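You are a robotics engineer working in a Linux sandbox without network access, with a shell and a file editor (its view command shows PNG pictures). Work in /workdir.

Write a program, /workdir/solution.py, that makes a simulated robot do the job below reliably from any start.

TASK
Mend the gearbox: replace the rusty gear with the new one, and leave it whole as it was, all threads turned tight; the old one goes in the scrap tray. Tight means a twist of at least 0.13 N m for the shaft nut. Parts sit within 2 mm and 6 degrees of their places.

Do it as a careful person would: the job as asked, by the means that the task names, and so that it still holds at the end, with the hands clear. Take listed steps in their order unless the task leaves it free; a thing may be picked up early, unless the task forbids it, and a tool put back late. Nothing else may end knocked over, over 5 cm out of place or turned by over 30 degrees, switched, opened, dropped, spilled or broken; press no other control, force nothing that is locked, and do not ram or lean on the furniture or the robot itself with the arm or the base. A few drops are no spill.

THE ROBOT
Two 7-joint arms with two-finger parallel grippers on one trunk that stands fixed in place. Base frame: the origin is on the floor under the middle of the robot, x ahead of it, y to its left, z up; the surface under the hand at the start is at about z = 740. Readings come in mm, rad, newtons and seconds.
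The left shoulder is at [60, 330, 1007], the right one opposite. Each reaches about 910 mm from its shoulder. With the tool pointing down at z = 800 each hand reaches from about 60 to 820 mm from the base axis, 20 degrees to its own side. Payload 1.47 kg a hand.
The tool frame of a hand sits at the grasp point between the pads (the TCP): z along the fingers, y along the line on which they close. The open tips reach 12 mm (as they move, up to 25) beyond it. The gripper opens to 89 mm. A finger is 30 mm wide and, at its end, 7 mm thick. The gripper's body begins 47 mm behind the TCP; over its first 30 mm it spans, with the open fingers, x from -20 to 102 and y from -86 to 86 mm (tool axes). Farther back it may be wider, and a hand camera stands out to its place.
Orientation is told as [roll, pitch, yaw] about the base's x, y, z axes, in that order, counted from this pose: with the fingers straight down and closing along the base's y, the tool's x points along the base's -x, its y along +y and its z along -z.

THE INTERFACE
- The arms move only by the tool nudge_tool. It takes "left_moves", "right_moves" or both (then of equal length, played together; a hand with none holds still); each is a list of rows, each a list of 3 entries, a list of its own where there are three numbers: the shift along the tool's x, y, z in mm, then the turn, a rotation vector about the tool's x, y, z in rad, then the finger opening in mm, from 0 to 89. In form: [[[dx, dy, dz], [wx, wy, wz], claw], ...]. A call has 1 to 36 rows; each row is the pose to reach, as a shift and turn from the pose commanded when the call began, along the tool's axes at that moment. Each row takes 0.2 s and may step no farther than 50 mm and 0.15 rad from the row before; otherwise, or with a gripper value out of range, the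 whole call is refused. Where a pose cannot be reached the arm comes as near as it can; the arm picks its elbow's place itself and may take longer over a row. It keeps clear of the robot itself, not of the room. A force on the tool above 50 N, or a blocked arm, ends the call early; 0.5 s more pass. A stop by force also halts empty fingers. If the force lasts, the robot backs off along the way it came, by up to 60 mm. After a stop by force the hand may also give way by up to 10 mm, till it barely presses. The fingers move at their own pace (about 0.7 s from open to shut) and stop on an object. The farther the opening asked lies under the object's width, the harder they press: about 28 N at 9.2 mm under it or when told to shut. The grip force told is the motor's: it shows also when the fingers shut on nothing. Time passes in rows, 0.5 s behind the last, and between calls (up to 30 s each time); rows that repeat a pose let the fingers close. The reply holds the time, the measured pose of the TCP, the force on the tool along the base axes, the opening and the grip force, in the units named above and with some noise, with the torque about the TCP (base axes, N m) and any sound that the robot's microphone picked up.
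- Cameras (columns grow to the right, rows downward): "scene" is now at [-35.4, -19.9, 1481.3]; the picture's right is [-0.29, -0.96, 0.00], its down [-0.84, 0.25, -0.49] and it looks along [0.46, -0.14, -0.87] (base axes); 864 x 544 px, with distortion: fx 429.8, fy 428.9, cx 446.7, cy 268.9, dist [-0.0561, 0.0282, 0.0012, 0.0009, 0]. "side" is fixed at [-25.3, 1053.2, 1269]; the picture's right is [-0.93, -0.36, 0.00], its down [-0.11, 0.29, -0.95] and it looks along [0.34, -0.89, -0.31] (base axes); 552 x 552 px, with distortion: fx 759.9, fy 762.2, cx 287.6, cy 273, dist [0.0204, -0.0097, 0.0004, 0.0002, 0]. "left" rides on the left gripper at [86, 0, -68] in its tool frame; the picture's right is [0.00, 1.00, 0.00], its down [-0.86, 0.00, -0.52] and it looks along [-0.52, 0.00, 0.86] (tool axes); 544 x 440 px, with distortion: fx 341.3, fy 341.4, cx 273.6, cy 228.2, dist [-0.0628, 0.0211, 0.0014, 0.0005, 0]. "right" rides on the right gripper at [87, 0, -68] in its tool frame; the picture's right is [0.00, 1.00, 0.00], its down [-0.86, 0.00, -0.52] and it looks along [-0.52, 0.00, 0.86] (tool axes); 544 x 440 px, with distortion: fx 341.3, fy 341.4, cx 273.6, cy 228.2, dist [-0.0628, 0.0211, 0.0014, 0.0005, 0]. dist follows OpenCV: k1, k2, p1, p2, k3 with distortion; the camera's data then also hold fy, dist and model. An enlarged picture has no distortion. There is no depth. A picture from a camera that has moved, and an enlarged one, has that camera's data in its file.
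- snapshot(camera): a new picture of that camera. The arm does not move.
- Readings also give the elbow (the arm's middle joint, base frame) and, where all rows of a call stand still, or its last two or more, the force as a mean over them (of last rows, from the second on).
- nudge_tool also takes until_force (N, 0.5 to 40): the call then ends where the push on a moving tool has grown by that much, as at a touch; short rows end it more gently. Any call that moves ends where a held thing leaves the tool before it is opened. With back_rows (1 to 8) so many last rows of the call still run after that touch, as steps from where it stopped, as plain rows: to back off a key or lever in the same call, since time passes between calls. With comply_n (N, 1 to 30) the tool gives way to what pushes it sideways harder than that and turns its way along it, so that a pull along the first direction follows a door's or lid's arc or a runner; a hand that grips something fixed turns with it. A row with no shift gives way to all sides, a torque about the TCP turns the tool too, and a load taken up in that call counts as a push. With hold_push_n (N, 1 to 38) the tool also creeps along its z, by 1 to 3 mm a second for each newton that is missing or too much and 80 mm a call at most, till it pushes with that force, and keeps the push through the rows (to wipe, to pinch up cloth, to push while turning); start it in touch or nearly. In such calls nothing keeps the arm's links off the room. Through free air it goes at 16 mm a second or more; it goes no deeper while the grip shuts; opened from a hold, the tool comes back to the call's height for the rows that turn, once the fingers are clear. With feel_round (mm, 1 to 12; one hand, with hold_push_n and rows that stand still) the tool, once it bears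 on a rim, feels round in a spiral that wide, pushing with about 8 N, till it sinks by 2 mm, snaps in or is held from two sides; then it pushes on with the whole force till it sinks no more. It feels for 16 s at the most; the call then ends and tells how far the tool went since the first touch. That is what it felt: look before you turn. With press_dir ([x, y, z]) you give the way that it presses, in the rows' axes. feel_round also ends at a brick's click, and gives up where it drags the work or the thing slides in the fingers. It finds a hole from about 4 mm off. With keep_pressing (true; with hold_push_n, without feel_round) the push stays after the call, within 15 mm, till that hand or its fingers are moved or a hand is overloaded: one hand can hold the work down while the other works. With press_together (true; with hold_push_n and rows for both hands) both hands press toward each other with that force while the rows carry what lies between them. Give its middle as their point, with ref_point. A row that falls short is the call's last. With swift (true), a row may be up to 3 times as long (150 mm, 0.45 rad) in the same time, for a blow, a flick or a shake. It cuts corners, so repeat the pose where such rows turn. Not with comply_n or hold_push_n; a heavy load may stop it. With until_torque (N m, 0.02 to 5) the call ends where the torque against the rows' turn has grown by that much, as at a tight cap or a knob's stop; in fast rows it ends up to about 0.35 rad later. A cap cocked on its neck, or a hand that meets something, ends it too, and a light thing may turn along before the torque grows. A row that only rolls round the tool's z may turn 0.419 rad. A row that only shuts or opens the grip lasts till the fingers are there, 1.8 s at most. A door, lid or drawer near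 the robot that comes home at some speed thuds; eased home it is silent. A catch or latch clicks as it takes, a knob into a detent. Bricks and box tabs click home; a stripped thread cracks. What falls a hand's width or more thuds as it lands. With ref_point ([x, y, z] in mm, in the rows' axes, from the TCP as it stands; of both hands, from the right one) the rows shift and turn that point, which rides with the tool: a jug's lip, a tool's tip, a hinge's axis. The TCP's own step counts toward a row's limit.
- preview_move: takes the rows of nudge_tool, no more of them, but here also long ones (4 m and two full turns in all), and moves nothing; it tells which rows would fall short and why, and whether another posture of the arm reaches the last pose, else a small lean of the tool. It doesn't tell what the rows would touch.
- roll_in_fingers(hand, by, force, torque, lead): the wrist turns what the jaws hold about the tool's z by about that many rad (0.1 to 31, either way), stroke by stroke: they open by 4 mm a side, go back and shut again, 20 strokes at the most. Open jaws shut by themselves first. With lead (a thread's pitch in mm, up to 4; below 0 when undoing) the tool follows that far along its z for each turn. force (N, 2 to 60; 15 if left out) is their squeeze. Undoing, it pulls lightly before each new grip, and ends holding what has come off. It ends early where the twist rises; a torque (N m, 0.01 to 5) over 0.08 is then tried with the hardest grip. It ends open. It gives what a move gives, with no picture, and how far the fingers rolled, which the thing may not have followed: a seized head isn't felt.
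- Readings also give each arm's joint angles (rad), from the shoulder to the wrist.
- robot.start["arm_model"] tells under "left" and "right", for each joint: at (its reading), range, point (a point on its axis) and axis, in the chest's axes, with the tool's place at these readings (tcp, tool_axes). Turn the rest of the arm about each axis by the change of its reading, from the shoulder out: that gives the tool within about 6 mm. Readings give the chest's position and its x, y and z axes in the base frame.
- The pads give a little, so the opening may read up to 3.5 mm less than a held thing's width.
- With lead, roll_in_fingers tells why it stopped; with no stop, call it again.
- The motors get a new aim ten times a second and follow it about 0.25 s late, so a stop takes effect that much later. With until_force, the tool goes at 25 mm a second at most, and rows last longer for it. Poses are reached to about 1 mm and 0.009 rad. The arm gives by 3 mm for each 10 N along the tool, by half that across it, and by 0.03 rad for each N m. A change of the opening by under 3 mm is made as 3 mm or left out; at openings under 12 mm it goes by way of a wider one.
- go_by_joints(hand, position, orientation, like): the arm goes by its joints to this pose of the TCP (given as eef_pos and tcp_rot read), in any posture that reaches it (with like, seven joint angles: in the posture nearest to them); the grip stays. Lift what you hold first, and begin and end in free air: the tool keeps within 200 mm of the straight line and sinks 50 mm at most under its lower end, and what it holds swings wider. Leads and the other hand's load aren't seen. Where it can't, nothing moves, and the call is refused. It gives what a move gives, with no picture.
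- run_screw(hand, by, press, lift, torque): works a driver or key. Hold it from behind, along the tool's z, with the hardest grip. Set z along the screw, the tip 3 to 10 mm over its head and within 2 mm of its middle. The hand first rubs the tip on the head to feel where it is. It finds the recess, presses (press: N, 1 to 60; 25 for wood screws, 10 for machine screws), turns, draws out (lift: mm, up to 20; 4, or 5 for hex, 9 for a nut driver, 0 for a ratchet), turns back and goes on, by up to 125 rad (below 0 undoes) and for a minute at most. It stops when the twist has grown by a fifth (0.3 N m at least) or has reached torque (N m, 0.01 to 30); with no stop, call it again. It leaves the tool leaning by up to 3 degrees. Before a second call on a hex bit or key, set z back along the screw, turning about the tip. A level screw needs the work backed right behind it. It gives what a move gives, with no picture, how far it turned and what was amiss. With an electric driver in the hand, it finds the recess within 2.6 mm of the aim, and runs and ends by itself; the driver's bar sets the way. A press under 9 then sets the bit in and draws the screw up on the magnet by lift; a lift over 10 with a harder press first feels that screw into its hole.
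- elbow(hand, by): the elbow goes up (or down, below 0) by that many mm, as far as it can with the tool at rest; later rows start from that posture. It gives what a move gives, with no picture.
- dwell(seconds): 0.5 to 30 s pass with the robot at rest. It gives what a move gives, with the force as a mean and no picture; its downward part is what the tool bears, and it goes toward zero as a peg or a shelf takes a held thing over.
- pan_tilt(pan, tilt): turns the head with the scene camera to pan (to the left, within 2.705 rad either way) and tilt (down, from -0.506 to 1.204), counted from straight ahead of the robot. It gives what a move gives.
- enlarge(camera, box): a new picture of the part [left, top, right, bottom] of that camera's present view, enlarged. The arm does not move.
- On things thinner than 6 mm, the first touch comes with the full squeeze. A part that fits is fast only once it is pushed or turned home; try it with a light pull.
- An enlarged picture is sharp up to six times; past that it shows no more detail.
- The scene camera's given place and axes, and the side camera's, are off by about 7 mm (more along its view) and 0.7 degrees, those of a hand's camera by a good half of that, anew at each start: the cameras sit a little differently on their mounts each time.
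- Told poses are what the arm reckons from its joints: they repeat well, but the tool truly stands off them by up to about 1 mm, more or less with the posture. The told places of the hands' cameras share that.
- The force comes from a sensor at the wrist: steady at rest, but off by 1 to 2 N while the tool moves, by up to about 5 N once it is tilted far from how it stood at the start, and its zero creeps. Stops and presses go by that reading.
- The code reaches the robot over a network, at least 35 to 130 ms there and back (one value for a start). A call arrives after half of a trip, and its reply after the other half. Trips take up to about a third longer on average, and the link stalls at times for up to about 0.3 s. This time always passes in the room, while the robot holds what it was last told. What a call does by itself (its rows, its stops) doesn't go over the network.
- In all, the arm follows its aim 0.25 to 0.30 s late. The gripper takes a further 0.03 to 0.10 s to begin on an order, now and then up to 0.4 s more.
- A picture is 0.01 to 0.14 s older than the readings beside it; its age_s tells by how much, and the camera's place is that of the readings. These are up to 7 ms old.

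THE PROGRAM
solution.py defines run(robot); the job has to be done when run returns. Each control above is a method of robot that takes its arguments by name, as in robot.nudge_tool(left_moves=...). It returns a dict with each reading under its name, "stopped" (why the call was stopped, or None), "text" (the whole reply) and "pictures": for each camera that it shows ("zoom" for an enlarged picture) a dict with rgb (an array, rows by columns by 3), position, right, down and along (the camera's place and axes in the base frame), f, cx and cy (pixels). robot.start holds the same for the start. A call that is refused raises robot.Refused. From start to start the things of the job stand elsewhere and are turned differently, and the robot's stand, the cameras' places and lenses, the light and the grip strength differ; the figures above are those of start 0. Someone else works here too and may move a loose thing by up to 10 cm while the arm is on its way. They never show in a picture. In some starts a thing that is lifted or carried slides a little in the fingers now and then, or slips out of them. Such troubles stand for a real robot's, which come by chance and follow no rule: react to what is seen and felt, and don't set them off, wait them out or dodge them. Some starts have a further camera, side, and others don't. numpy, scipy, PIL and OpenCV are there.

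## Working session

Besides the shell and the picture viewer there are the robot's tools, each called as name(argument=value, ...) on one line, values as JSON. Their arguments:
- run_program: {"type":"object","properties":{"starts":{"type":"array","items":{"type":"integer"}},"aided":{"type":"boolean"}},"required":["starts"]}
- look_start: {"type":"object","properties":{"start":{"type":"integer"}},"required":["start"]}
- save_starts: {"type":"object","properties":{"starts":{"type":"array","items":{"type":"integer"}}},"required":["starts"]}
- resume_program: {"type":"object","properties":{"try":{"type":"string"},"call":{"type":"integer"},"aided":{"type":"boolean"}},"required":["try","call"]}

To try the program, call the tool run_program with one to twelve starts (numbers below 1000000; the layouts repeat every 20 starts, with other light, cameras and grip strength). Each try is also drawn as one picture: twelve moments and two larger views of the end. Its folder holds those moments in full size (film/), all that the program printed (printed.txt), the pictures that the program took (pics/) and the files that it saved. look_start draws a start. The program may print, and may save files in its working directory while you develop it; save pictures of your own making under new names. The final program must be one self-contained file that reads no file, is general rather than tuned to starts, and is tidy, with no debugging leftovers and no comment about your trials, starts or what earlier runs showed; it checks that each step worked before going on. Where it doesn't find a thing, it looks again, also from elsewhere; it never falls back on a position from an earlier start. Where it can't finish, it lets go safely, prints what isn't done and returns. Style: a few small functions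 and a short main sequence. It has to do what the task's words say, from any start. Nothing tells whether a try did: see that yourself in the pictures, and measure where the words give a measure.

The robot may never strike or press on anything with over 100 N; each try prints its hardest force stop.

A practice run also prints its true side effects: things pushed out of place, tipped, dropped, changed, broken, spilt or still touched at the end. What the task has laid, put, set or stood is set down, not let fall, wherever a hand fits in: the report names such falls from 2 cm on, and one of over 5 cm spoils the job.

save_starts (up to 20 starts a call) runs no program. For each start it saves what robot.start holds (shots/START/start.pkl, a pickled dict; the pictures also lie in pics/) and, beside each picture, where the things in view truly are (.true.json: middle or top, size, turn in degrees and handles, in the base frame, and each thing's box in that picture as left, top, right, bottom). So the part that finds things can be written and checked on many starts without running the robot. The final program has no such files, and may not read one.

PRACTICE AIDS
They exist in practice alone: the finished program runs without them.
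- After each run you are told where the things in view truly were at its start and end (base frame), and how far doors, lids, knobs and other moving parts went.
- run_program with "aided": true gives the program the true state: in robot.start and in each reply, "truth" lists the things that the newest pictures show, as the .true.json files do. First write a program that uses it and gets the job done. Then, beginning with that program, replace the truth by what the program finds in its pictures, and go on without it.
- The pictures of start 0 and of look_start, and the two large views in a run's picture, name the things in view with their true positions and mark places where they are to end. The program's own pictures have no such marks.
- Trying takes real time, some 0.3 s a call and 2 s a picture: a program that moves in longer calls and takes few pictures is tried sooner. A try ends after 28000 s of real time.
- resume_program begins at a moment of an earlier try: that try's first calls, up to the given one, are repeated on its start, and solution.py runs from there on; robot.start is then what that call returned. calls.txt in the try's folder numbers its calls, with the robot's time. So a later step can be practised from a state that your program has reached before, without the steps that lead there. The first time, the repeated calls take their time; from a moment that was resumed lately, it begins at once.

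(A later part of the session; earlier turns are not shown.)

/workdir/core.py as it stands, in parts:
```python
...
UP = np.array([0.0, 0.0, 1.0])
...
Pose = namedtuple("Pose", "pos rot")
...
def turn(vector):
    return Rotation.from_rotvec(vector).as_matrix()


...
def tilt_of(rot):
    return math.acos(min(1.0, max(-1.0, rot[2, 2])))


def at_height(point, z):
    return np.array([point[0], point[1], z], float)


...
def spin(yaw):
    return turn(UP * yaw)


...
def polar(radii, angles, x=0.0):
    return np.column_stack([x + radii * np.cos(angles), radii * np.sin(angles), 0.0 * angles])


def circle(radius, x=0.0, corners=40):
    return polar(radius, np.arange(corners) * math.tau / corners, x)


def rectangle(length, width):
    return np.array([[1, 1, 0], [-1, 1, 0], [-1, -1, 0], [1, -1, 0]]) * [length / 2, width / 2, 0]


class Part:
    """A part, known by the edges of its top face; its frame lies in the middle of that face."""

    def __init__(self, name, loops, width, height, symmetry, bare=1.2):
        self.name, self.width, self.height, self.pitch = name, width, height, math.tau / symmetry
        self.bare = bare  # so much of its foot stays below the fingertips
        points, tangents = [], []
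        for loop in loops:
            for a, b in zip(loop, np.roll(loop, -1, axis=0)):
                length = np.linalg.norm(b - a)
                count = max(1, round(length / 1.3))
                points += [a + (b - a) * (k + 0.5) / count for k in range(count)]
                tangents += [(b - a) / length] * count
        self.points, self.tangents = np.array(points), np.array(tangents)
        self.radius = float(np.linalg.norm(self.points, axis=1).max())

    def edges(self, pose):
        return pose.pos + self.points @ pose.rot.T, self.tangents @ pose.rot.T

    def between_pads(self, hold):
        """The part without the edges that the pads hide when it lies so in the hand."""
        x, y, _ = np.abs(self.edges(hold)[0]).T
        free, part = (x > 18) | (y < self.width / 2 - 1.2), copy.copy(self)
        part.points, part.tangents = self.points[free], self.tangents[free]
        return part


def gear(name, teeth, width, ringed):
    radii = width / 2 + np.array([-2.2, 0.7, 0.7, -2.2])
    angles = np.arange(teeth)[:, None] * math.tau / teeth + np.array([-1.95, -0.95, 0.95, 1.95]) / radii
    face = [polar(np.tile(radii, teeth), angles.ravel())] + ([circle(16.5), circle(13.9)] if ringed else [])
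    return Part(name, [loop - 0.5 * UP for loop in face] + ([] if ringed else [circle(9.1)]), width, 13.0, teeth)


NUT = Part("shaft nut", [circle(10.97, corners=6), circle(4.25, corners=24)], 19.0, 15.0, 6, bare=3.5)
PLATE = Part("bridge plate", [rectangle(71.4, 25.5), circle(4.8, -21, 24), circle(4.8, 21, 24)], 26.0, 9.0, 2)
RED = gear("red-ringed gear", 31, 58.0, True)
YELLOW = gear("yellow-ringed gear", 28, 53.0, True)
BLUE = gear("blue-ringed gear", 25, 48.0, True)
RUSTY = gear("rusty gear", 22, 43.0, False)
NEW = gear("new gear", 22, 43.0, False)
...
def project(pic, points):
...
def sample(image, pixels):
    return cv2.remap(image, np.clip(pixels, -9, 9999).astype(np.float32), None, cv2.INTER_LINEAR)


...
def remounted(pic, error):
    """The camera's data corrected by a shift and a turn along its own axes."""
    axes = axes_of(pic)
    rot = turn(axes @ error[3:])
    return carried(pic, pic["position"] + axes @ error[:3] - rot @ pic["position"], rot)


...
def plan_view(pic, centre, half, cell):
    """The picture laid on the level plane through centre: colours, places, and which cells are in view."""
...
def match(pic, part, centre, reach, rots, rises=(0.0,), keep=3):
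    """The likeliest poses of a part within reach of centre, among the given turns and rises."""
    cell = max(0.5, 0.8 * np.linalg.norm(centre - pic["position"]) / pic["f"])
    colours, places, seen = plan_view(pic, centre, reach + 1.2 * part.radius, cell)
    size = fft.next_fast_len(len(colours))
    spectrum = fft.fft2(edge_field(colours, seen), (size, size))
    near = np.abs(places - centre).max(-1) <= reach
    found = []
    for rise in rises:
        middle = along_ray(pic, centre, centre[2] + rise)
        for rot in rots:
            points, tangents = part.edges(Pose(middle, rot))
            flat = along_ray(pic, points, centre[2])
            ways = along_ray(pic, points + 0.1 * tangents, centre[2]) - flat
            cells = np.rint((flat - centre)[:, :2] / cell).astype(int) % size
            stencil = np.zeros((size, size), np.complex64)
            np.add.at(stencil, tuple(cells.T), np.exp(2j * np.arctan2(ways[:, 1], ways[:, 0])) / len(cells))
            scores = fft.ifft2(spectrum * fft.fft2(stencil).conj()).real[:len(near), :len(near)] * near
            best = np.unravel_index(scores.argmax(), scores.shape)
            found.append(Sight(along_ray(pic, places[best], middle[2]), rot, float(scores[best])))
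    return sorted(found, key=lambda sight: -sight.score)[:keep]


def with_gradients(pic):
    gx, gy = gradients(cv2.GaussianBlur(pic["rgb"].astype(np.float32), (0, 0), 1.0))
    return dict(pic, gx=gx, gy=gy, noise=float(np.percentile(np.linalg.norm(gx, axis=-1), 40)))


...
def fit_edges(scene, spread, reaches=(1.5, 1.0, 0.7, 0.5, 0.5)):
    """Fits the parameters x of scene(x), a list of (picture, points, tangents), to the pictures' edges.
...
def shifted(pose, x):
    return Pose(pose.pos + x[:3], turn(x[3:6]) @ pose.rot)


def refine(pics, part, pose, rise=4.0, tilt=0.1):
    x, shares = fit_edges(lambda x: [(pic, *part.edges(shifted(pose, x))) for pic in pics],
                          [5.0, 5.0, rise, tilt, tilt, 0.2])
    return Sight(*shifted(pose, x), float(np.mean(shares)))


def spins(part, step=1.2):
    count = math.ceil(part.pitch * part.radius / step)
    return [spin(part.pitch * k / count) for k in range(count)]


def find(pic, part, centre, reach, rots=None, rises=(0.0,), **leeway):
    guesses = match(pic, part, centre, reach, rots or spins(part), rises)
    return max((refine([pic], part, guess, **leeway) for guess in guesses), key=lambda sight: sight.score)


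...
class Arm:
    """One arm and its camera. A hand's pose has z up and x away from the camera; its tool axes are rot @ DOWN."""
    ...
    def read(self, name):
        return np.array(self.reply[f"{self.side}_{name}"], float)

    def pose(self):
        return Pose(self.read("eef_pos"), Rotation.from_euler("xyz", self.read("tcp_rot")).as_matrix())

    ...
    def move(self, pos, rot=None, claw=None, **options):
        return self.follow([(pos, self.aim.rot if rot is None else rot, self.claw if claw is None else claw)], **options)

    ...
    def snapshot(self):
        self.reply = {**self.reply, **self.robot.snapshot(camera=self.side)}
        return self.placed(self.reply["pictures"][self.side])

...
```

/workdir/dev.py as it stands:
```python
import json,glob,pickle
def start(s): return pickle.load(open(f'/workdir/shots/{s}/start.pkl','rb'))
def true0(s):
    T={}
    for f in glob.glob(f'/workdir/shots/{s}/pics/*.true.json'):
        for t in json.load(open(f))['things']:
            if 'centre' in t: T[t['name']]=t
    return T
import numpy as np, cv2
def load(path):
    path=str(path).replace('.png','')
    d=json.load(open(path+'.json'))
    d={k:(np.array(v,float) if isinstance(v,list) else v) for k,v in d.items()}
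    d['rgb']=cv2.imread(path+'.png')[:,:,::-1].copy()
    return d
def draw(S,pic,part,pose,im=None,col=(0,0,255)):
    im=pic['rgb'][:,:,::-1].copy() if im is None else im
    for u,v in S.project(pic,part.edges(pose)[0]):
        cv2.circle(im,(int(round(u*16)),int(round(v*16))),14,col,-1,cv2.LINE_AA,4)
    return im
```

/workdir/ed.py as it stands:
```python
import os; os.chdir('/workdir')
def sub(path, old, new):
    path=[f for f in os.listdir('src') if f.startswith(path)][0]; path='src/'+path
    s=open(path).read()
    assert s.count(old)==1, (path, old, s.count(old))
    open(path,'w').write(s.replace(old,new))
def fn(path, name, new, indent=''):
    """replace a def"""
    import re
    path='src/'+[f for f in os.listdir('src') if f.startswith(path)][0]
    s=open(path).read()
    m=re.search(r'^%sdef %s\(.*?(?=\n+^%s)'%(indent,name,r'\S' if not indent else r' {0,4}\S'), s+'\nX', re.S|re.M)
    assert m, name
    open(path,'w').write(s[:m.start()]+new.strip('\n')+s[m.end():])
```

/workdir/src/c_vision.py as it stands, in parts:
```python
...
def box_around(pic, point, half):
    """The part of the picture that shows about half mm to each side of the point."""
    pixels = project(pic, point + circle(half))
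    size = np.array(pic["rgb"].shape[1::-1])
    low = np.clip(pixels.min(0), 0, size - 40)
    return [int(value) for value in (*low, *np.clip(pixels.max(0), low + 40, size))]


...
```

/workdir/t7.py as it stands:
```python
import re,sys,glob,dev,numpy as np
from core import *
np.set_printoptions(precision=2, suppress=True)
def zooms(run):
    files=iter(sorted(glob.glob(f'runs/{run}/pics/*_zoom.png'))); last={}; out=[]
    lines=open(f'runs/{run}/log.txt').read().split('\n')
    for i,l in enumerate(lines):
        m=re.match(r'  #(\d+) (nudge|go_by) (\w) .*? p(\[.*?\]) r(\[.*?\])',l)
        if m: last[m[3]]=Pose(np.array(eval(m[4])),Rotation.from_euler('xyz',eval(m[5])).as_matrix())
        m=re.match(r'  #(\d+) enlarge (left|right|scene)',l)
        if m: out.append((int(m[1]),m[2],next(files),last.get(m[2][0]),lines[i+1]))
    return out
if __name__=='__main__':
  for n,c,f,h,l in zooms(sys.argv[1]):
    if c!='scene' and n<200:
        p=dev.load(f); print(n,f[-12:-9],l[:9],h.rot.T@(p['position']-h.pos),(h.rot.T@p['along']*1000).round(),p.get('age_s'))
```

```bash
cd /workdir && for s in 7 17 1 8; do echo == $s; ./lg 013_start$s | grep -E "^(calib|twists|gap|   in hand|felt)" | sed 's/in hand//; s/ *\[/[/g; s/  */ /g' | cut -c1-82 | awk '/^\[/{split($0,a,"]"); printf "%s] ",a[1]; next}{print}'; done
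```

```text
== 7
felt 856.5413601349978[665.016 -79.904 854.948]
calibrated right[ 1.948 0.03 -4.118 0. 0.002 -0.008][665.018 -79.908 856.536][1.0,
felt 856.6413601349979[665.299 -79.834 856.288]
felt 773.1413601349979[598.424 328.998 770.692]
calibrated left[ 0.042 1.467 -0.345 -0.001 -0. 0.002][598.423 329.001 773.133][0.9
[ -0.191 -0.158 -14.917] gap[-0.117 0.4 0.047]
[ -0.435 -0.063 -11.297] gap[ 0.381 -0.157 -0.432]
[ -0.132 -0.259 -10.235] gap[ 0.282 -0.06 -0.371]
[-0.372 -0.243 -9.533] gap[-0.218 0.28 -0.469]
[ -0.18 -0.17 -15.864] gap[0.095 0.488 0.8 ]
[ -0.473 -0.05 -14.787] gap[-0.587 0.171 -0.223]
twists[0. 0.07 0.1 0.14 0.15 0.17 0.18 0.26 0.26]
felt 856.3413601349979[664.878 -79.793 856.084]
== 17
felt 855.9413601349979[ 465.045 -180.585 859.016]
calibrated right[-1.377 -1.185 3.253 0.002 -0.002 -0.006][ 465.04 -180.558 855.952
felt 856.0413601349978[ 464.565 -180.731 855.968]
[ -0.636 -0.322 -15.146] gap[-0.538 0.594 -0.098]
[ 1.319 -0.322 -11.91 ] gap[-0.449 -0.261 -0.762]
[ 0.077 -0.32 -13.34 ] gap[-0.548 -0.418 -0.691]
[ 0.975 -0.293 -9.706] gap[-0.344 -0.217 -0.758]
[ 0.382 -0.3 -17.887] gap[-0.94 -0.024 -0.239]
== 1
felt 855.9413601349979[ 465.045 -180.585 859.016]
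calibrated right[-1.377 -1.185 3.253 0.002 -0.002 -0.006][ 465.04 -180.558 855.952
felt 856.0413601349978[ 464.565 -180.731 855.968]
[ -0.636 -0.322 -15.146] gap[-0.538 0.594 -0.098]
[ 1.319 -0.322 -11.91 ] gap[-0.449 -0.261 -0.762]
[ 0.077 -0.32 -13.34 ] gap[-0.548 -0.418 -0.691]
[ 0.975 -0.293 -9.706] gap[-0.344 -0.217 -0.758]
[ 0.382 -0.3 -17.887] gap[-0.94 -0.024 -0.239]
== 8
felt 855.6413601349979[415.095 -31.068 856.143]
calibrated left[-0.548 1.346 6.829 -0.001 -0.001 0.002][415.092 -31.067 855.643][0
felt 855.7413601349979[415.149 -31.143 856.125]
[ 0.314 0.259 -16.323] gap[ 0.208 0.681 -0.166]
[ -0.629 0.198 -11.164] gap[ 0.006 0.438 -0.207]
[ 0.098 0.215 -10.712] gap[ 0.109 0.165 -0.155]
[-0.31 0.182 -9.977] gap[-0.095 0.257 -0.22 ]
[ -0.847 0.251 -17.266] gap[ 0.088 -0.48 0.791]
[ -0.829 0.221 -14.286] gap[0.096 0.869 4.67 ]
gap[-0.704 1.669 0.27 ]
twists[0. 0.09 0.14 0.15 0.17 0.19 0.2 0.28]
felt 855.6413601349979[415.186 -31.275 856.054]
```

```bash
cd /workdir && sed -i 's#^d=.*#d=/workdir/runs/$1; [ -d $d ] || d=$(ls -d /workdir/runs/$1* | tail -1)#; s#cut -c1-200#cut -c1-420#' lg && ./lg 013_start1 | grep -B4 "MISHAP the new" | cut -c1-170; ./lg 013_start1 | grep -B16 -A12 "MISHAP the yellow" | cut -c1-400; grep -h feel_round runs/013_start8/log.txt | cut -c 130-600
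```

```text
  #134 nudge r 4  t244.7 p[431.9,-144.4,780.7] r[-0.004,0.0,-1.569] F[0.4,-0.5,0.0] T[0.07,0.08,-0.01] o54.4 j7 -0.89 
  #135 nudge r 4 {'force': 6.0} t246.1 p[432.2,-144.2,766.4] r[-0.002,0.0,-1.569] F[0.3,-0.4,0.4] T[0.06,0.05,-0.01] o54.4 j7 -0.843 
  #136 nudge r 1  t247.2 p[432.3,-144.3,766.7] r[-0.002,0.0,-1.569] F[-0.1,-0.8,1.1] T[0.11,0.02,-0.02] o42.8 j7 -0.843 
  #137 nudge r 10  t248.5 p[460.7,-125.5,834.3] r[-0.004,0.0,-1.569] F[0.2,-0.3,0.1] T[0.05,0.03,-0.01] o31.2 j7 -0.951 row 4  held thing left the tool
MISHAP the new gear has left the fingers
  #170 nudge r 4  t295.3 p[438.6,-6.7,776.2] r[0.002,0.0,-1.571] F[0.6,-0.2,0.5] T[0.03,0.09,0.0] o64.4 j7 -0.506 
  #171 nudge r 4 {'force': 6.0} t296.8 p[438.1,-6.4,761.2] r[0.002,0.0,-1.573] F[0.6,-0.2,0.7] T[0.02,0.09,-0.01] o64.4 j7 -0.483 
  #172 nudge r 1  t297.8 p[438.2,-6.3,762.0] r[0.0,0.0,-1.572] F[-0.6,1.7,2.3] T[0.0,0.17,-0.06] o52.8 j7 -0.487 
  #173 nudge r 9  t300.3 p[615.5,-31.3,894.0] r[0.0,0.0,-1.571] F[0.2,0.2,-1.2] T[-0.02,0.03,-0.01] o52.8 j7 -0.826 
      TRUE yellow-ringed gear [615.0, -31.0, 879.0] -90.0 0
  #174 enlarge right
hold yellow-ringed gear [615.462 -32.209 882.797] [-0.102 -0.348 -0.653] [ 0.2 -0.   0.1] 0.84
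   in hand [  0.909  -0.038 -11.203] [ 0.     0.004 -0.   ] -0.0021272437254584863
  #175 nudge r 4  t302.0 p[615.5,-29.5,859.9] r[0.003,0.0,-1.573] F[0.3,0.2,-1.1] T[-0.04,0.04,-0.02] o52.8 j7 -0.808 
      TRUE yellow-ringed gear [615.0, -29.0, 844.0] -90.0 0
  #176 nudge r 8 {'force': 10.0} t303.6 p[615.2,-30.1,851.5] r[0.002,0.0,-1.571] F[0.6,0.2,-1.0] T[0.02,0.11,-0.02] o52.8 j7 -0.805 row 5  force
      TRUE yellow-ringed gear [615.0, -29.0, 837.0] -90.0 21
gap [ 0.163 -0.177 21.852]
  #177 nudge r 2 {'hold_push_n': 8, 'feel_round': 4} t310.2 p[614.5,-30.4,847.9] r[0.019,0.014,-1.571] F[0.9,0.7,-0.8] T[0.03,0.1,-0.02] o52.8 j7 -0.803 row 2 (right hand): it sank and bears again, or is held from two sides; the com the right tool went since the first touch: [-0.4, -0.2, 0.0]
      TRUE yellow-ringed gear [615.0, -29.0, 833.0] -91.0 20
gap [-0.537 -0.477 18.252]
MISHAP the yellow-ringed gear did not go onto the shaft
  #178 nudge r 3  t311.4 p[614.0,-30.7,894.5] r[0.021,0.014,-1.571] F[0.6,-0.1,-1.3] T[0.02,0.09,-0.01] o52.8 j7 -0.827 
      TRUE yellow-ringed gear [614.0, -29.0, 880.0] -91.0 20
  #179 nudge r 1  t312.3 p[615.1,-30.7,894.7] r[0.0,-0.003,-1.571] F[0.9,0.5,-0.8] T[-0.07,0.12,-0.02] o52.8 j7 -0.831 
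  #180 enlarge right
hold yellow-ringed gear [615.141 -28.929 881.865] [ 0.041  2.713 -1.634] [-13.9  -2.1   0.9] 0.44
   in hand [ -1.809   0.041 -12.83 ] [ 0.038 -0.243  0.   ] 0.013559698160757853
  #181 nudge r 5  t314.3 p[615.1,-36.0,860.7] r[0.0,0.238,-1.592] F[0.4,-0.3,-1.0] T[0.01,0.05,0.01] o52.8 j7 -0.939 
      TRUE yellow-ringed gear [615.0, -31.0, 846.0] -91.0 8
  #182 nudge r 8 {'force': 10.0} t316.6 p[615.0,-35.5,828.2] r[-0.002,0.238,-1.592] F[1.6,0.5,-1.3] T[0.0,0.12,0.02] o52.8 j7 -0.934 
      TRUE yellow-ringed gear [615.0, -31.0, 814.0] -91.0 4
gap [ 0.046  0.172 -2.263]
  #183 nudge r 2  t317.8 p[614.5,-42.1,851.9] r[0.0,0.238,-1.592] F[0.3,-0.1,0.6] T[-0.02,0.04,0.0] o64.4 j7 -0.949 
.07,-0.04] o18.7 j7 2.702 stopped in row 2 (left hand): it sank and bears again, or is held from two sides; the comm the left tool went since the first touch: [-0.4, 0.3, -0.4]
```

```bash
cd /workdir && python3 - <<'E'
from ed import *
s=open('src/b_parts.py').read()
s=s[:s.index('class Part')]+'''class Part:
    """A part, known by the edges of its top face; its frame lies in the middle of that face."""

    def __init__(self, name, lines, width, height, symmetry, bare=1.2):
        self.name, self.width, self.height, self.pitch = name, width, height, math.tau / symmetry
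        self.bare = bare  # so much of its foot stays below the fingertips
        points, tangents = [], []
        for a, b in lines:
            length = np.linalg.norm(b - a)
            count = max(1, round(length / 1.3))
            points += [a + (b - a) * (k + 0.5) / count for k in range(count)]
            tangents += [(b - a) / length] * count
        self.points, self.tangents = np.array(points), np.array(tangents)
        self.radius = float(np.linalg.norm(self.points[:, :2], axis=1).max())

    def edges(self, pose):
        return pose.pos + self.points @ pose.rot.T, self.tangents @ pose.rot.T

    def middle(self, pose):
        return pose.pos - pose.rot[:, 2] * self.height / 2

    def only(self, kept):
        part = copy.copy(self)
        part.points, part.tangents = self.points[kept], self.tangents[kept]
        return part

    def between_pads(self, hold):
        """The part without the edges that the pads hide when it lies so in the hand."""
        x, y, _ = np.abs(self.edges(hold)[0]).T
        return self.only((x > 18) | (y < self.width / 2 - 1.2))

    def seen(self, pic, pose):
        """The part without the edges that it hides itself."""
        return self


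class Nut(Part):
    """The flanged nut, known by all its edges, since it may lie any way up."""

    FLANGE, HEX = 12.0, 13.2

    def __init__(self):
        top, foot = circle(10.97, corners=6), circle(10.97, corners=6) - self.HEX * UP
        rings = [circle(radius, corners=corners) - depth * UP for radius, corners, depth in
                 ((4.3, 24, 0), (4.3, 24, 15), (self.FLANGE, 40, self.HEX), (self.FLANGE, 40, 15))]
        super().__init__("shaft nut", sides_of(top, foot, *rings) + list(zip(top, foot)), 19.0, 15.0, 6, bare=3.5)

    def seen(self, pic, pose):
        rays = (pic["position"] - pose.pos) @ pose.rot - self.points
        rays /= np.linalg.norm(rays, axis=1, keepdims=True)
        way = self.points + rays * np.arange(0.4, 28, 0.8)[:, None, None]
        flat, depth = way[..., :2], -way[..., 2]
        in_hex = (flat @ (circle(1, corners=6) @ spin(math.pi / 6))[:, :2].T).max(-1) < self.width / 2
        in_flange = (np.linalg.norm(flat, axis=-1) < self.FLANGE - 0.1) & (depth > self.HEX)
        return self.only(~((in_hex | in_flange) & (depth > 0) & (depth < self.height)).any(0))


def sides_of(*loops):
    return [side for loop in loops for side in zip(loop, np.roll(loop, -1, axis=0))]


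def gear(name, teeth, width, ringed):
    radii = width / 2 + np.array([-2.2, 0.7, 0.7, -2.2])
    angles = np.arange(teeth)[:, None] * math.tau / teeth + np.array([-1.95, -0.95, 0.95, 1.95]) / radii
    face = [polar(np.tile(radii, teeth), angles.ravel())] + ([circle(16.5), circle(13.9)] if ringed else [])
    loops = [loop - 0.5 * UP for loop in face] + ([] if ringed else [circle(9.1)])
    return Part(name, sides_of(*loops), width, 13.0, teeth)


NUT = Nut()
PLATE = Part("bridge plate", sides_of(rectangle(71.4, 25.5), circle(4.8, -21, 24), circle(4.8, 21, 24)), 26.0, 9.0, 2)
'''+s[s.index('RED = gear'):]
open('src/b_parts.py','w').write(s)
sub('c','points, tangents = part.edges(Pose(middle, rot))','points, tangents = part.seen(pic, Pose(middle, rot)).edges(Pose(middle, rot))')
sub('c','reach + 1.2 * part.radius','reach + part.radius + 12')
sub('c','''    x, shares = fit_edges(lambda x: [(pic, *part.edges(shifted(pose, x))) for pic in pics],
''','''    views = [(pic, part.seen(pic, pose)) for pic in pics]
    x, shares = fit_edges(lambda x: [(pic, *seen.edges(shifted(pose, x))) for pic, seen in views],
''')
E
./mk; cat > t6.py <<'E'
import dev, numpy as np, cv2, math, time
from core import *
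import core as S
np.set_printoptions(precision=2, suppress=True)
ims=[]
m17=np.array([-1.377,-1.185,3.253,0.002,-0.002,-0.006]); m0=np.array([-0.043,-2.917,-4.332,0.005,0.,0.005]); m4=np.array([-0.326, -0.628, 6.291, -0.001, -0.006, 0.004])
FL=turn([math.pi,0,0])
for f,m,g,R in [('013_start17/pics/225',m17,(351,-167,740),FL),('013_start17/pics/212',m17,(353,-151,755),np.eye(3)),('012_start0/pics/234',m0,(415,-131,856),np.eye(3)),('012_start0/pics/014',m0,(415,-131,856),np.eye(3)),('012_start0/pics/016',m0,(415,-131,856),np.eye(3)),('011_start4/pics/154',m4,(465.5,-81.3,882),np.eye(3))]:
    pic=with_gradients(remounted(dev.load('runs/'+f+'_zoom'),m)); g=np.array(g,float)
    P=NUT.between_pads(Pose(np.zeros(3),np.eye(3))) if '154' in f else NUT
    t=time.time(); s=find(pic,P,g,15,[R@r for r in spins(NUT)],(-6,0,6)); print(f,s.pos,round(math.degrees(tilt_of(s.rot)),1),round(s.score,2),round(time.time()-t,2))
    o=find(pic,P,g+R[:,2]*-15,15,[FL@R@r for r in spins(NUT)],(-6,0,6)); print('   other way',o.pos,round(o.score,2))
    ims.append(cv2.resize(dev.draw(S,pic,P.seen(pic,s),s)[60:380,100:440],(510,480)))
cv2.imwrite('mine/n2.png',np.vstack([np.hstack(ims[:3]),np.hstack(ims[3:])]))
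E
python3 t6.py
```

```text
013_start17/pics/225 [ 348.63 -170.29  728.92] 175.9 0.74 0.11
   other way [ 348.57 -164.41  762.54] 0.37
013_start17/pics/212 [ 352.25 -152.32  754.33] 1.7 0.75 0.12
   other way [ 352.24 -152.5   740.75] 0.58
012_start0/pics/234 [ 415.85 -131.51  855.74] 1.9 0.84 0.1
   other way [ 416.08 -132.68  836.29] 0.56
012_start0/pics/014 [ 415.32 -131.75  855.4 ] 2.5 0.75 0.08
   other way [ 415.55 -130.93  840.76] 0.42
012_start0/pics/016 [ 415.62 -131.95  855.6 ] 0.4 0.76 0.08
   other way [ 415.7  -133.29  839.85] 0.52
011_start4/pics/154 [466.88 -81.87 880.9 ] 0.8 0.78 0.06
   other way [471.43 -81.58 862.67] 0.59
```

View /workdir/mine/n2.png

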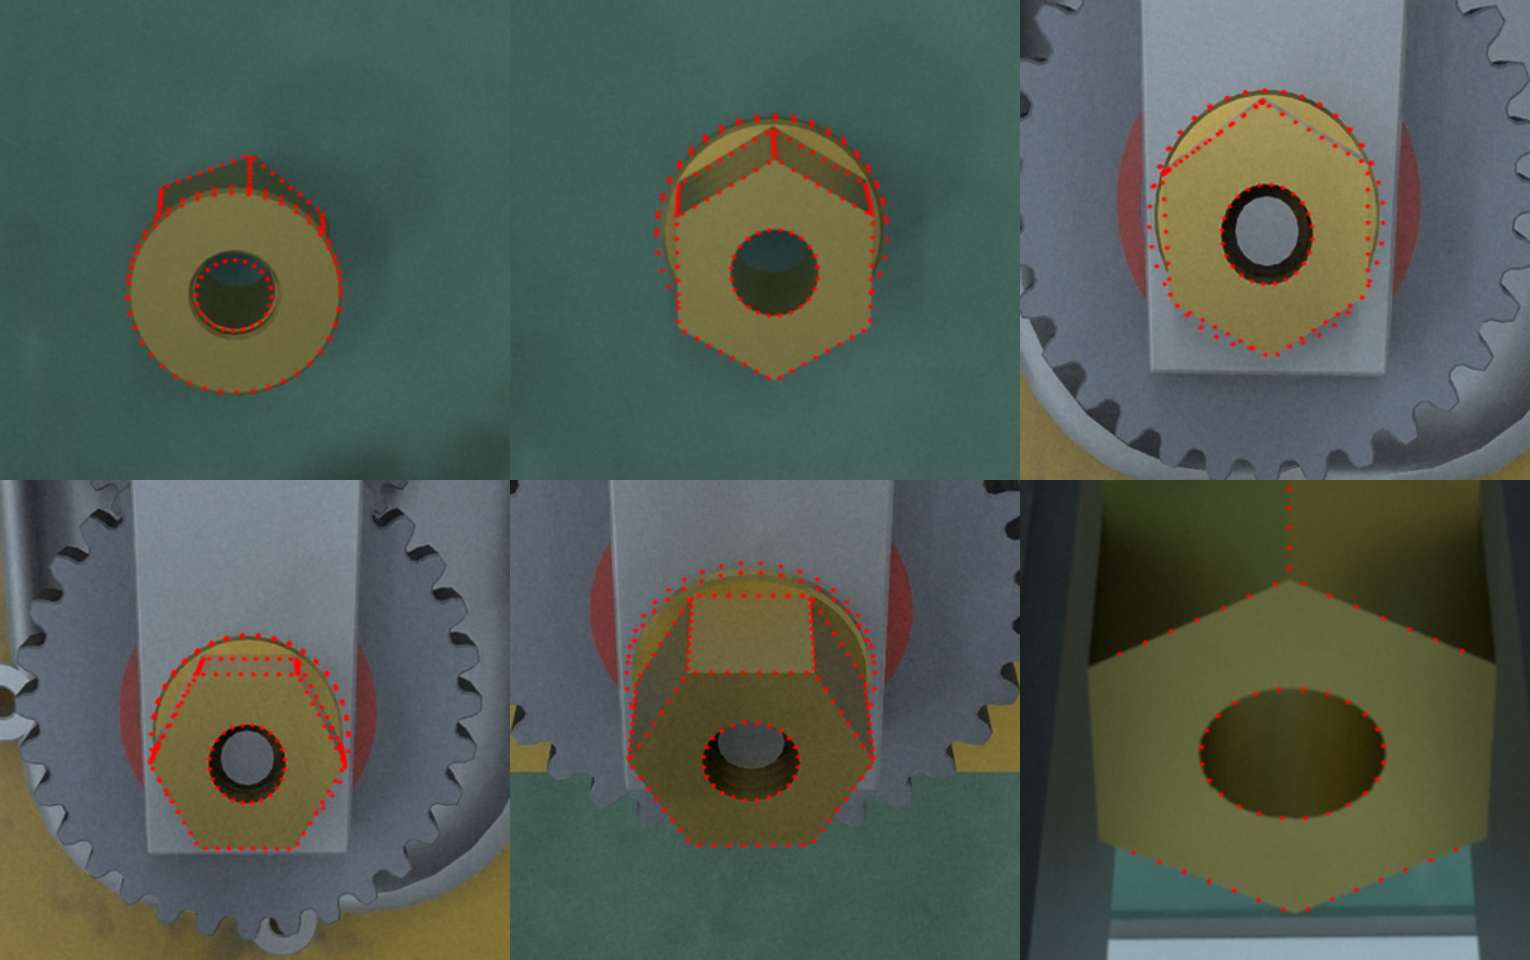

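```bash
cd /workdir && cat > t8.py <<'E'
import dev, numpy as np, cv2, math, re
from core import *
import core as S
from t7 import zooms
np.set_printoptions(precision=2, suppress=True)
FL=turn([math.pi,0,0])
def mount(run,side):
    for l in open(f'runs/{run}/log.txt'):
        if l.startswith('calibrated '+side): m=np.array(l.split('[')[1].split(']')[0].split(),float)
    return m
data=[]
for run in ['013_start17','013_start8','013_start7','013_start1']:
    for n,c,f,h,l in zooms(run):
        if l.startswith('look shaft nut'):
            p=np.array(l.split('[')[1].split(']')[0].split(),float); sc=float(l.split()[-2])
            if sc<0.6: continue
            R=np.eye(3); z=856 if p[2]>800 else 755
            if 770<p[2]<790: R=FL; p=np.array([351,-167,740.]); z=740
            pic=with_gradients(remounted(dev.load(f),mount(run,c)))
            s=find(pic,NUT,at_height(p,z),15,[R@r for r in spins(NUT)],rise=0.01,tilt=0.001)
            data.append((pic,s))
print(len(data))
def prof(radius,depth,corners,flip,vals):
    out=[]
    for v in vals:
        r,d=(v,depth) if radius is None else (radius,v)
        t=[]
        for pic,s in data:
            if (s.rot[2,2]<0)!=flip: continue
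            P=copy.copy(NUT); Q=Part('',sides_of(circle(r,corners=corners)-d*UP),1,1,1); P.points,P.tangents=Q.points,Q.tangents; P.FLANGE=min(r,11.3)
            P=P.seen(pic,s)
            if len(P.points)==0: continue
            px=project(pic,P.edges(s)[0])[None]
            t.append(np.hypot(np.linalg.norm(sample(pic['gx'],px),axis=-1),np.linalg.norm(sample(pic['gy'],px),axis=-1)).mean())
        out.append(np.mean(t))
    print(' '.join(f'{v:.1f}:{o:.0f}' for v,o in zip(vals,out)))
prof(None,15,40,True,np.arange(10.4,12.3,.1))
prof(None,15,24,True,np.arange(3.9,5.6,.1))
prof(None,0,24,False,np.arange(3.9,4.8,.1))
prof(None,0,6,False,np.arange(10.5,11.4,.1))
prof(None,15,40,False,np.arange(10.4,12.3,.1))
prof(None,13.2,40,False,np.arange(10.4,12.3,.1))
prof(10.98,None,6,False,np.arange(11.6,13.3,.2))
E
python3 t8.py
```

```text
16
10.4:5 10.5:5 10.6:5 10.7:6 10.8:6 10.9:6 11.0:6 11.1:5 11.2:5 11.3:5 11.4:5 11.5:6 11.6:6 11.7:6 11.8:7 11.9:6 12.0:6 12.1:5 12.2:5 12.3:4
3.9:7 4.0:8 4.1:10 4.2:11 4.3:11 4.4:11 4.5:9 4.6:8 4.7:7 4.8:7 4.9:7 5.0:6 5.1:7 5.2:7 5.3:6 5.4:6 5.5:5
3.9:10 4.0:15 4.1:23 4.2:32 4.3:36 4.4:32 4.5:22 4.6:11 4.7:4
10.5:3 10.6:5 10.7:8 10.8:12 10.9:15 11.0:16 11.1:15 11.2:11 11.3:8 11.4:5
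10.4:5 10.5:7 10.6:9 10.7:10 10.8:10 10.9:10 11.0:11 11.1:13 11.2:13 11.3:13 11.4:14 11.5:13 11.6:11 11.7:9 11.8:7 11.9:5 12.0:4 12.1:3 12.2:2 12.3:2
10.4:3 10.5:4 10.6:4 10.7:3 10.8:5 10.9:8 11.0:12 11.1:13 11.2:13 11.3:13 11.4:13 11.5:14 11.6:13 11.7:12 11.8:10 11.9:8 12.0:6 12.1:5 12.2:4 12.3:3
11.6:5 11.8:6 12.0:7 12.2:8 12.4:9 12.6:10 12.8:11 13.0:11 13.2:11
```

```bash
cd /workdir && python3 - <<'E'
from ed import *
sub('b','FLANGE, HEX = 12.0, 13.2','FLANGE, HEX = 11.45, 13.0')
sub('b','(4.3, 24, 15)','(4.85, 24, 15)')
E
./mk; python3 t6.py; ./lg 013_start4 | grep -A12 "STEP lay the red" | cut -c1-120; grep -E " 12[0-9]\.[0-9] s" runs/013_start4/calls.txt | tr '\n' ';'
cat > exp.py <<'E'

def run(robot):
    pics = {c: robot.snapshot(camera=c)["pictures"][c] for c in ("right", "side")}
    robot.start.update({k: v for k, v in robot.dwell(seconds=0.5).items() if k != "pictures"})
    robot.start["pictures"] = pics
    arm = Arm(robot, "right", {})
    arm.claw = 46
    arm.move(np.array([400, -80, 980.]), spin(-math.pi / 2) @ turn([0, 1.5, 0]))
    robot.enlarge(camera="side", box=box_around(pics["side"], arm.aim.pos, 90)[:1] + [int(project(pics["side"], arm.aim.pos)[1]) - 50] + box_around(pics["side"], arm.aim.pos, 90)[2:3] + [int(project(pics["side"], arm.aim.pos)[1]) + 50])
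E
./mk exp.py
```

```text
013_start17/pics/225 [ 348.84 -168.63  735.23] 178.4 0.84 0.11
   other way [ 348.65 -164.35  762.91] 0.46
013_start17/pics/212 [ 352.24 -152.24  754.59] 0.8 0.93 0.11
   other way [ 352.39 -152.53  732.78] 0.46
012_start0/pics/234 [ 415.78 -131.08  858.98] 0.9 0.71 0.11
   other way [ 416.01 -131.9   829.61] 0.61
012_start0/pics/014 [ 415.33 -131.57  856.23] 0.1 0.87 0.11
   other way [ 415.33 -130.94  837.53] 0.5
012_start0/pics/016 [ 415.62 -131.65  856.  ] 0.2 0.89 0.1
   other way [ 415.81 -130.95  839.24] 0.47
011_start4/pics/154 [467.62 -81.87 880.2 ] 1.4 0.87 0.09
   other way [473.89 -81.93 858.81] 0.66
STEP lay the red-ringed gear aside
  #60 nudge r 8  t126.1 p[466.7,-155.8,912.5] r[0.002,-0.002,-1.566] F[-0.2,0.6,0.2] T[-0.1,-0.05,0.0] o72.0 j7 -1.21 
  #61 enlarge right
look red-ringed gear [465.113 -81.281 832.077] -89.7 1.6 0.75 -0.17
  #62 nudge r 4  t127.8 p[465.6,-81.1,856.7] r[0.002,-0.002,-1.566] F[0.3,0.5,0.3] T[-0.1,0.04,-0.02] o68.8 j7 -0.763 
  #63 nudge r 4 {'force': 6.0} t129.2 p[465.6,-80.5,842.4] r[0.002,-0.002,-1.566] F[0.0,0.9,0.2] T[-0.14,0.0,-0.01] o69.
  #64 nudge r 1  t130.2 p[465.5,-80.8,842.1] r[0.002,-0.002,-1.566] F[0.3,0.8,0.3] T[-0.13,0.04,-0.01] o58.0 j7 -0.735 
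  #65 nudge r 6  t131.9 p[464.9,-80.7,895.2] r[0.002,-0.002,-1.566] F[-0.4,0.7,-2.2] T[-0.1,-0.05,0.0] o57.6 j7 -0.848 
      TRUE red-ringed gear [465.0, -81.0, 876.0] -94.0 0
  #66 snapshot scene
spot red-ringed gear [329.061  19.743 740.255] 26.248978
  #67 nudge r 8  t134.3 p[329.8,21.2,774.7] r[0.002,-0.002,-1.564] F[0.3,0.5,-1.7] T[-0.08,0.04,0.0] o57.6 j7 -0.229 
      TRUE red-ringed gear [330.0, 21.0, 756.0] -94.0 0
57 121.0 s nudge_tool;58 122.6 s nudge_tool;59 124.0 s nudge_tool;60 126.1 s nudge_tool;61 126.2 s enlarge;62 127.8 s nudge_tool;63 129.2 s nudge_tool;
```

resume_program(try="013_start4", call=65)

```text
start 4: the program ran to its end; ended at 136 s after 5 calls; force stops 0; side effects: gb gear3 is still touched; picture: runs/014_start4/film.png
truly, at the start (base frame, mm): new gear middle [430.0, 295.0, 767.0], turned -90.0 degrees; blue-ringed gear middle [465.0, -81.0, 799.0], turned -90.0 degrees; yellow-ringed gear middle [465.0, -81.0, 812.0], turned -90.0 degrees; red-ringed gear middle [465.0, -81.0, 825.0], turned -90.0 degrees; bridge plate middle [465.0, -60.0, 836.0], turned -90.0 degrees; shaft nut middle [465.0, -81.0, 848.0], turned -90.0 degrees; rusty gear middle [465.0, -81.0, 786.0], turned -90.0 degrees; scrap tray top [377.0, -370.0, 744.0], turned -93.0 degrees; gearbox case middle [465.0, -60.0, 796.0], turned -90.0 degrees; spare gear board middle [390.0, 215.0, 753.0], turned -90.0 degrees; scrap tray middle [377.0, -370.0, 757.0], turned -93.0 degrees
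truly, at the end (base frame, mm): new gear middle [430.0, 295.0, 767.0], turned -90.0 degrees; blue-ringed gear middle [465.0, -81.0, 799.0], turned -90.0 degrees; yellow-ringed gear middle [465.0, -81.0, 812.0], turned -90.0 degrees; red-ringed gear middle [400.0, -61.0, 978.0], turned -138.0 degrees; bridge plate middle [325.0, -116.0, 744.0], turned -90.0 degrees; shaft nut middle [353.0, -45.0, 747.0], turned 61.0 degrees; rusty gear middle [465.0, -81.0, 787.0], turned -90.0 degrees; scrap tray top [377.0, -370.0, 744.0], turned -93.0 degrees; gearbox case middle [465.0, -60.0, 796.0], turned -90.0 degrees; scrap tray middle [377.0, -370.0, 757.0], turned -93.0 degrees; spare gear board middle [390.0, 215.0, 753.0], turned -90.0 degrees; gearbox leaflet middle [749.0, -33.0, 873.0], turned -89.0 degrees; yellow wiping cloth middle [594.0, 241.0, 756.0], its own corners [[554.0, 280.0, 741.0], [640.0, 248.0, 741.0], [536.0, 184.0, 767.0], [487.0, 280.0, 740.0]], 32% lying open
```

```bash
cd /workdir && cp runs/014_start4/pics/*zoom.png mine/u.png
```

```text
(no output)
```

View /workdir/mine/u.png

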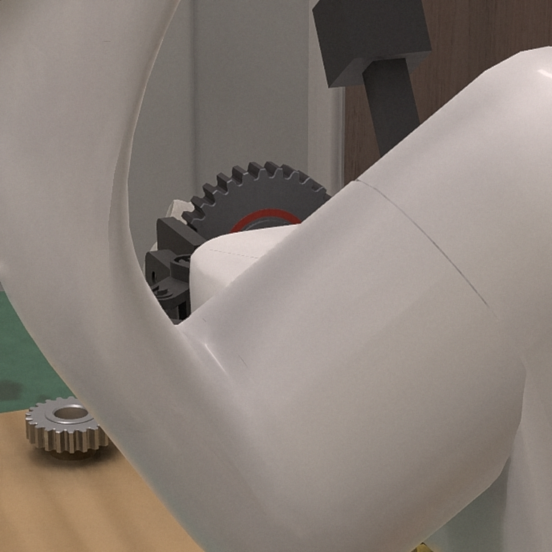

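```bash
cd /workdir && cat > t9.py <<'E'
import dev, numpy as np, cv2
from core import *
from t7 import zooms
def mount(run,side):
    for l in open(f'runs/{run}/log.txt'):
        if l.startswith('calibrated '+side): m=np.array(l.split('[')[1].split(']')[0].split(),float)
    return m
if __name__=='__main__':
    run='013_start15'
    z=[(f,h) for n,c,f,h,l in zooms(run) if c=='right' and l.startswith('guess')][:2]
    pics=[remounted(dev.load(f),mount(run,'right')) for f,h in z]
    ims=[]
    for h in (10,16,22,30,36,42):
        a,b=[plan_view(p,np.array([415,-210,740.+h]),100,0.45)[0].mean(-1) for p in pics]
        im=np.clip(np.dstack([a,b,b])*1.5,0,255).astype(np.uint8)[55:-55].copy(); cv2.putText(im,str(h),(5,20),0,0.7,(0,255,255),2); ims.append(im)
    cv2.imwrite('mine/c1.png',np.vstack([np.hstack(ims[:3]),np.hstack(ims[3:])]))
    print(z[0][0])
E
python3 t9.py
```

```text
runs/013_start15/pics/114_zoom.png
```

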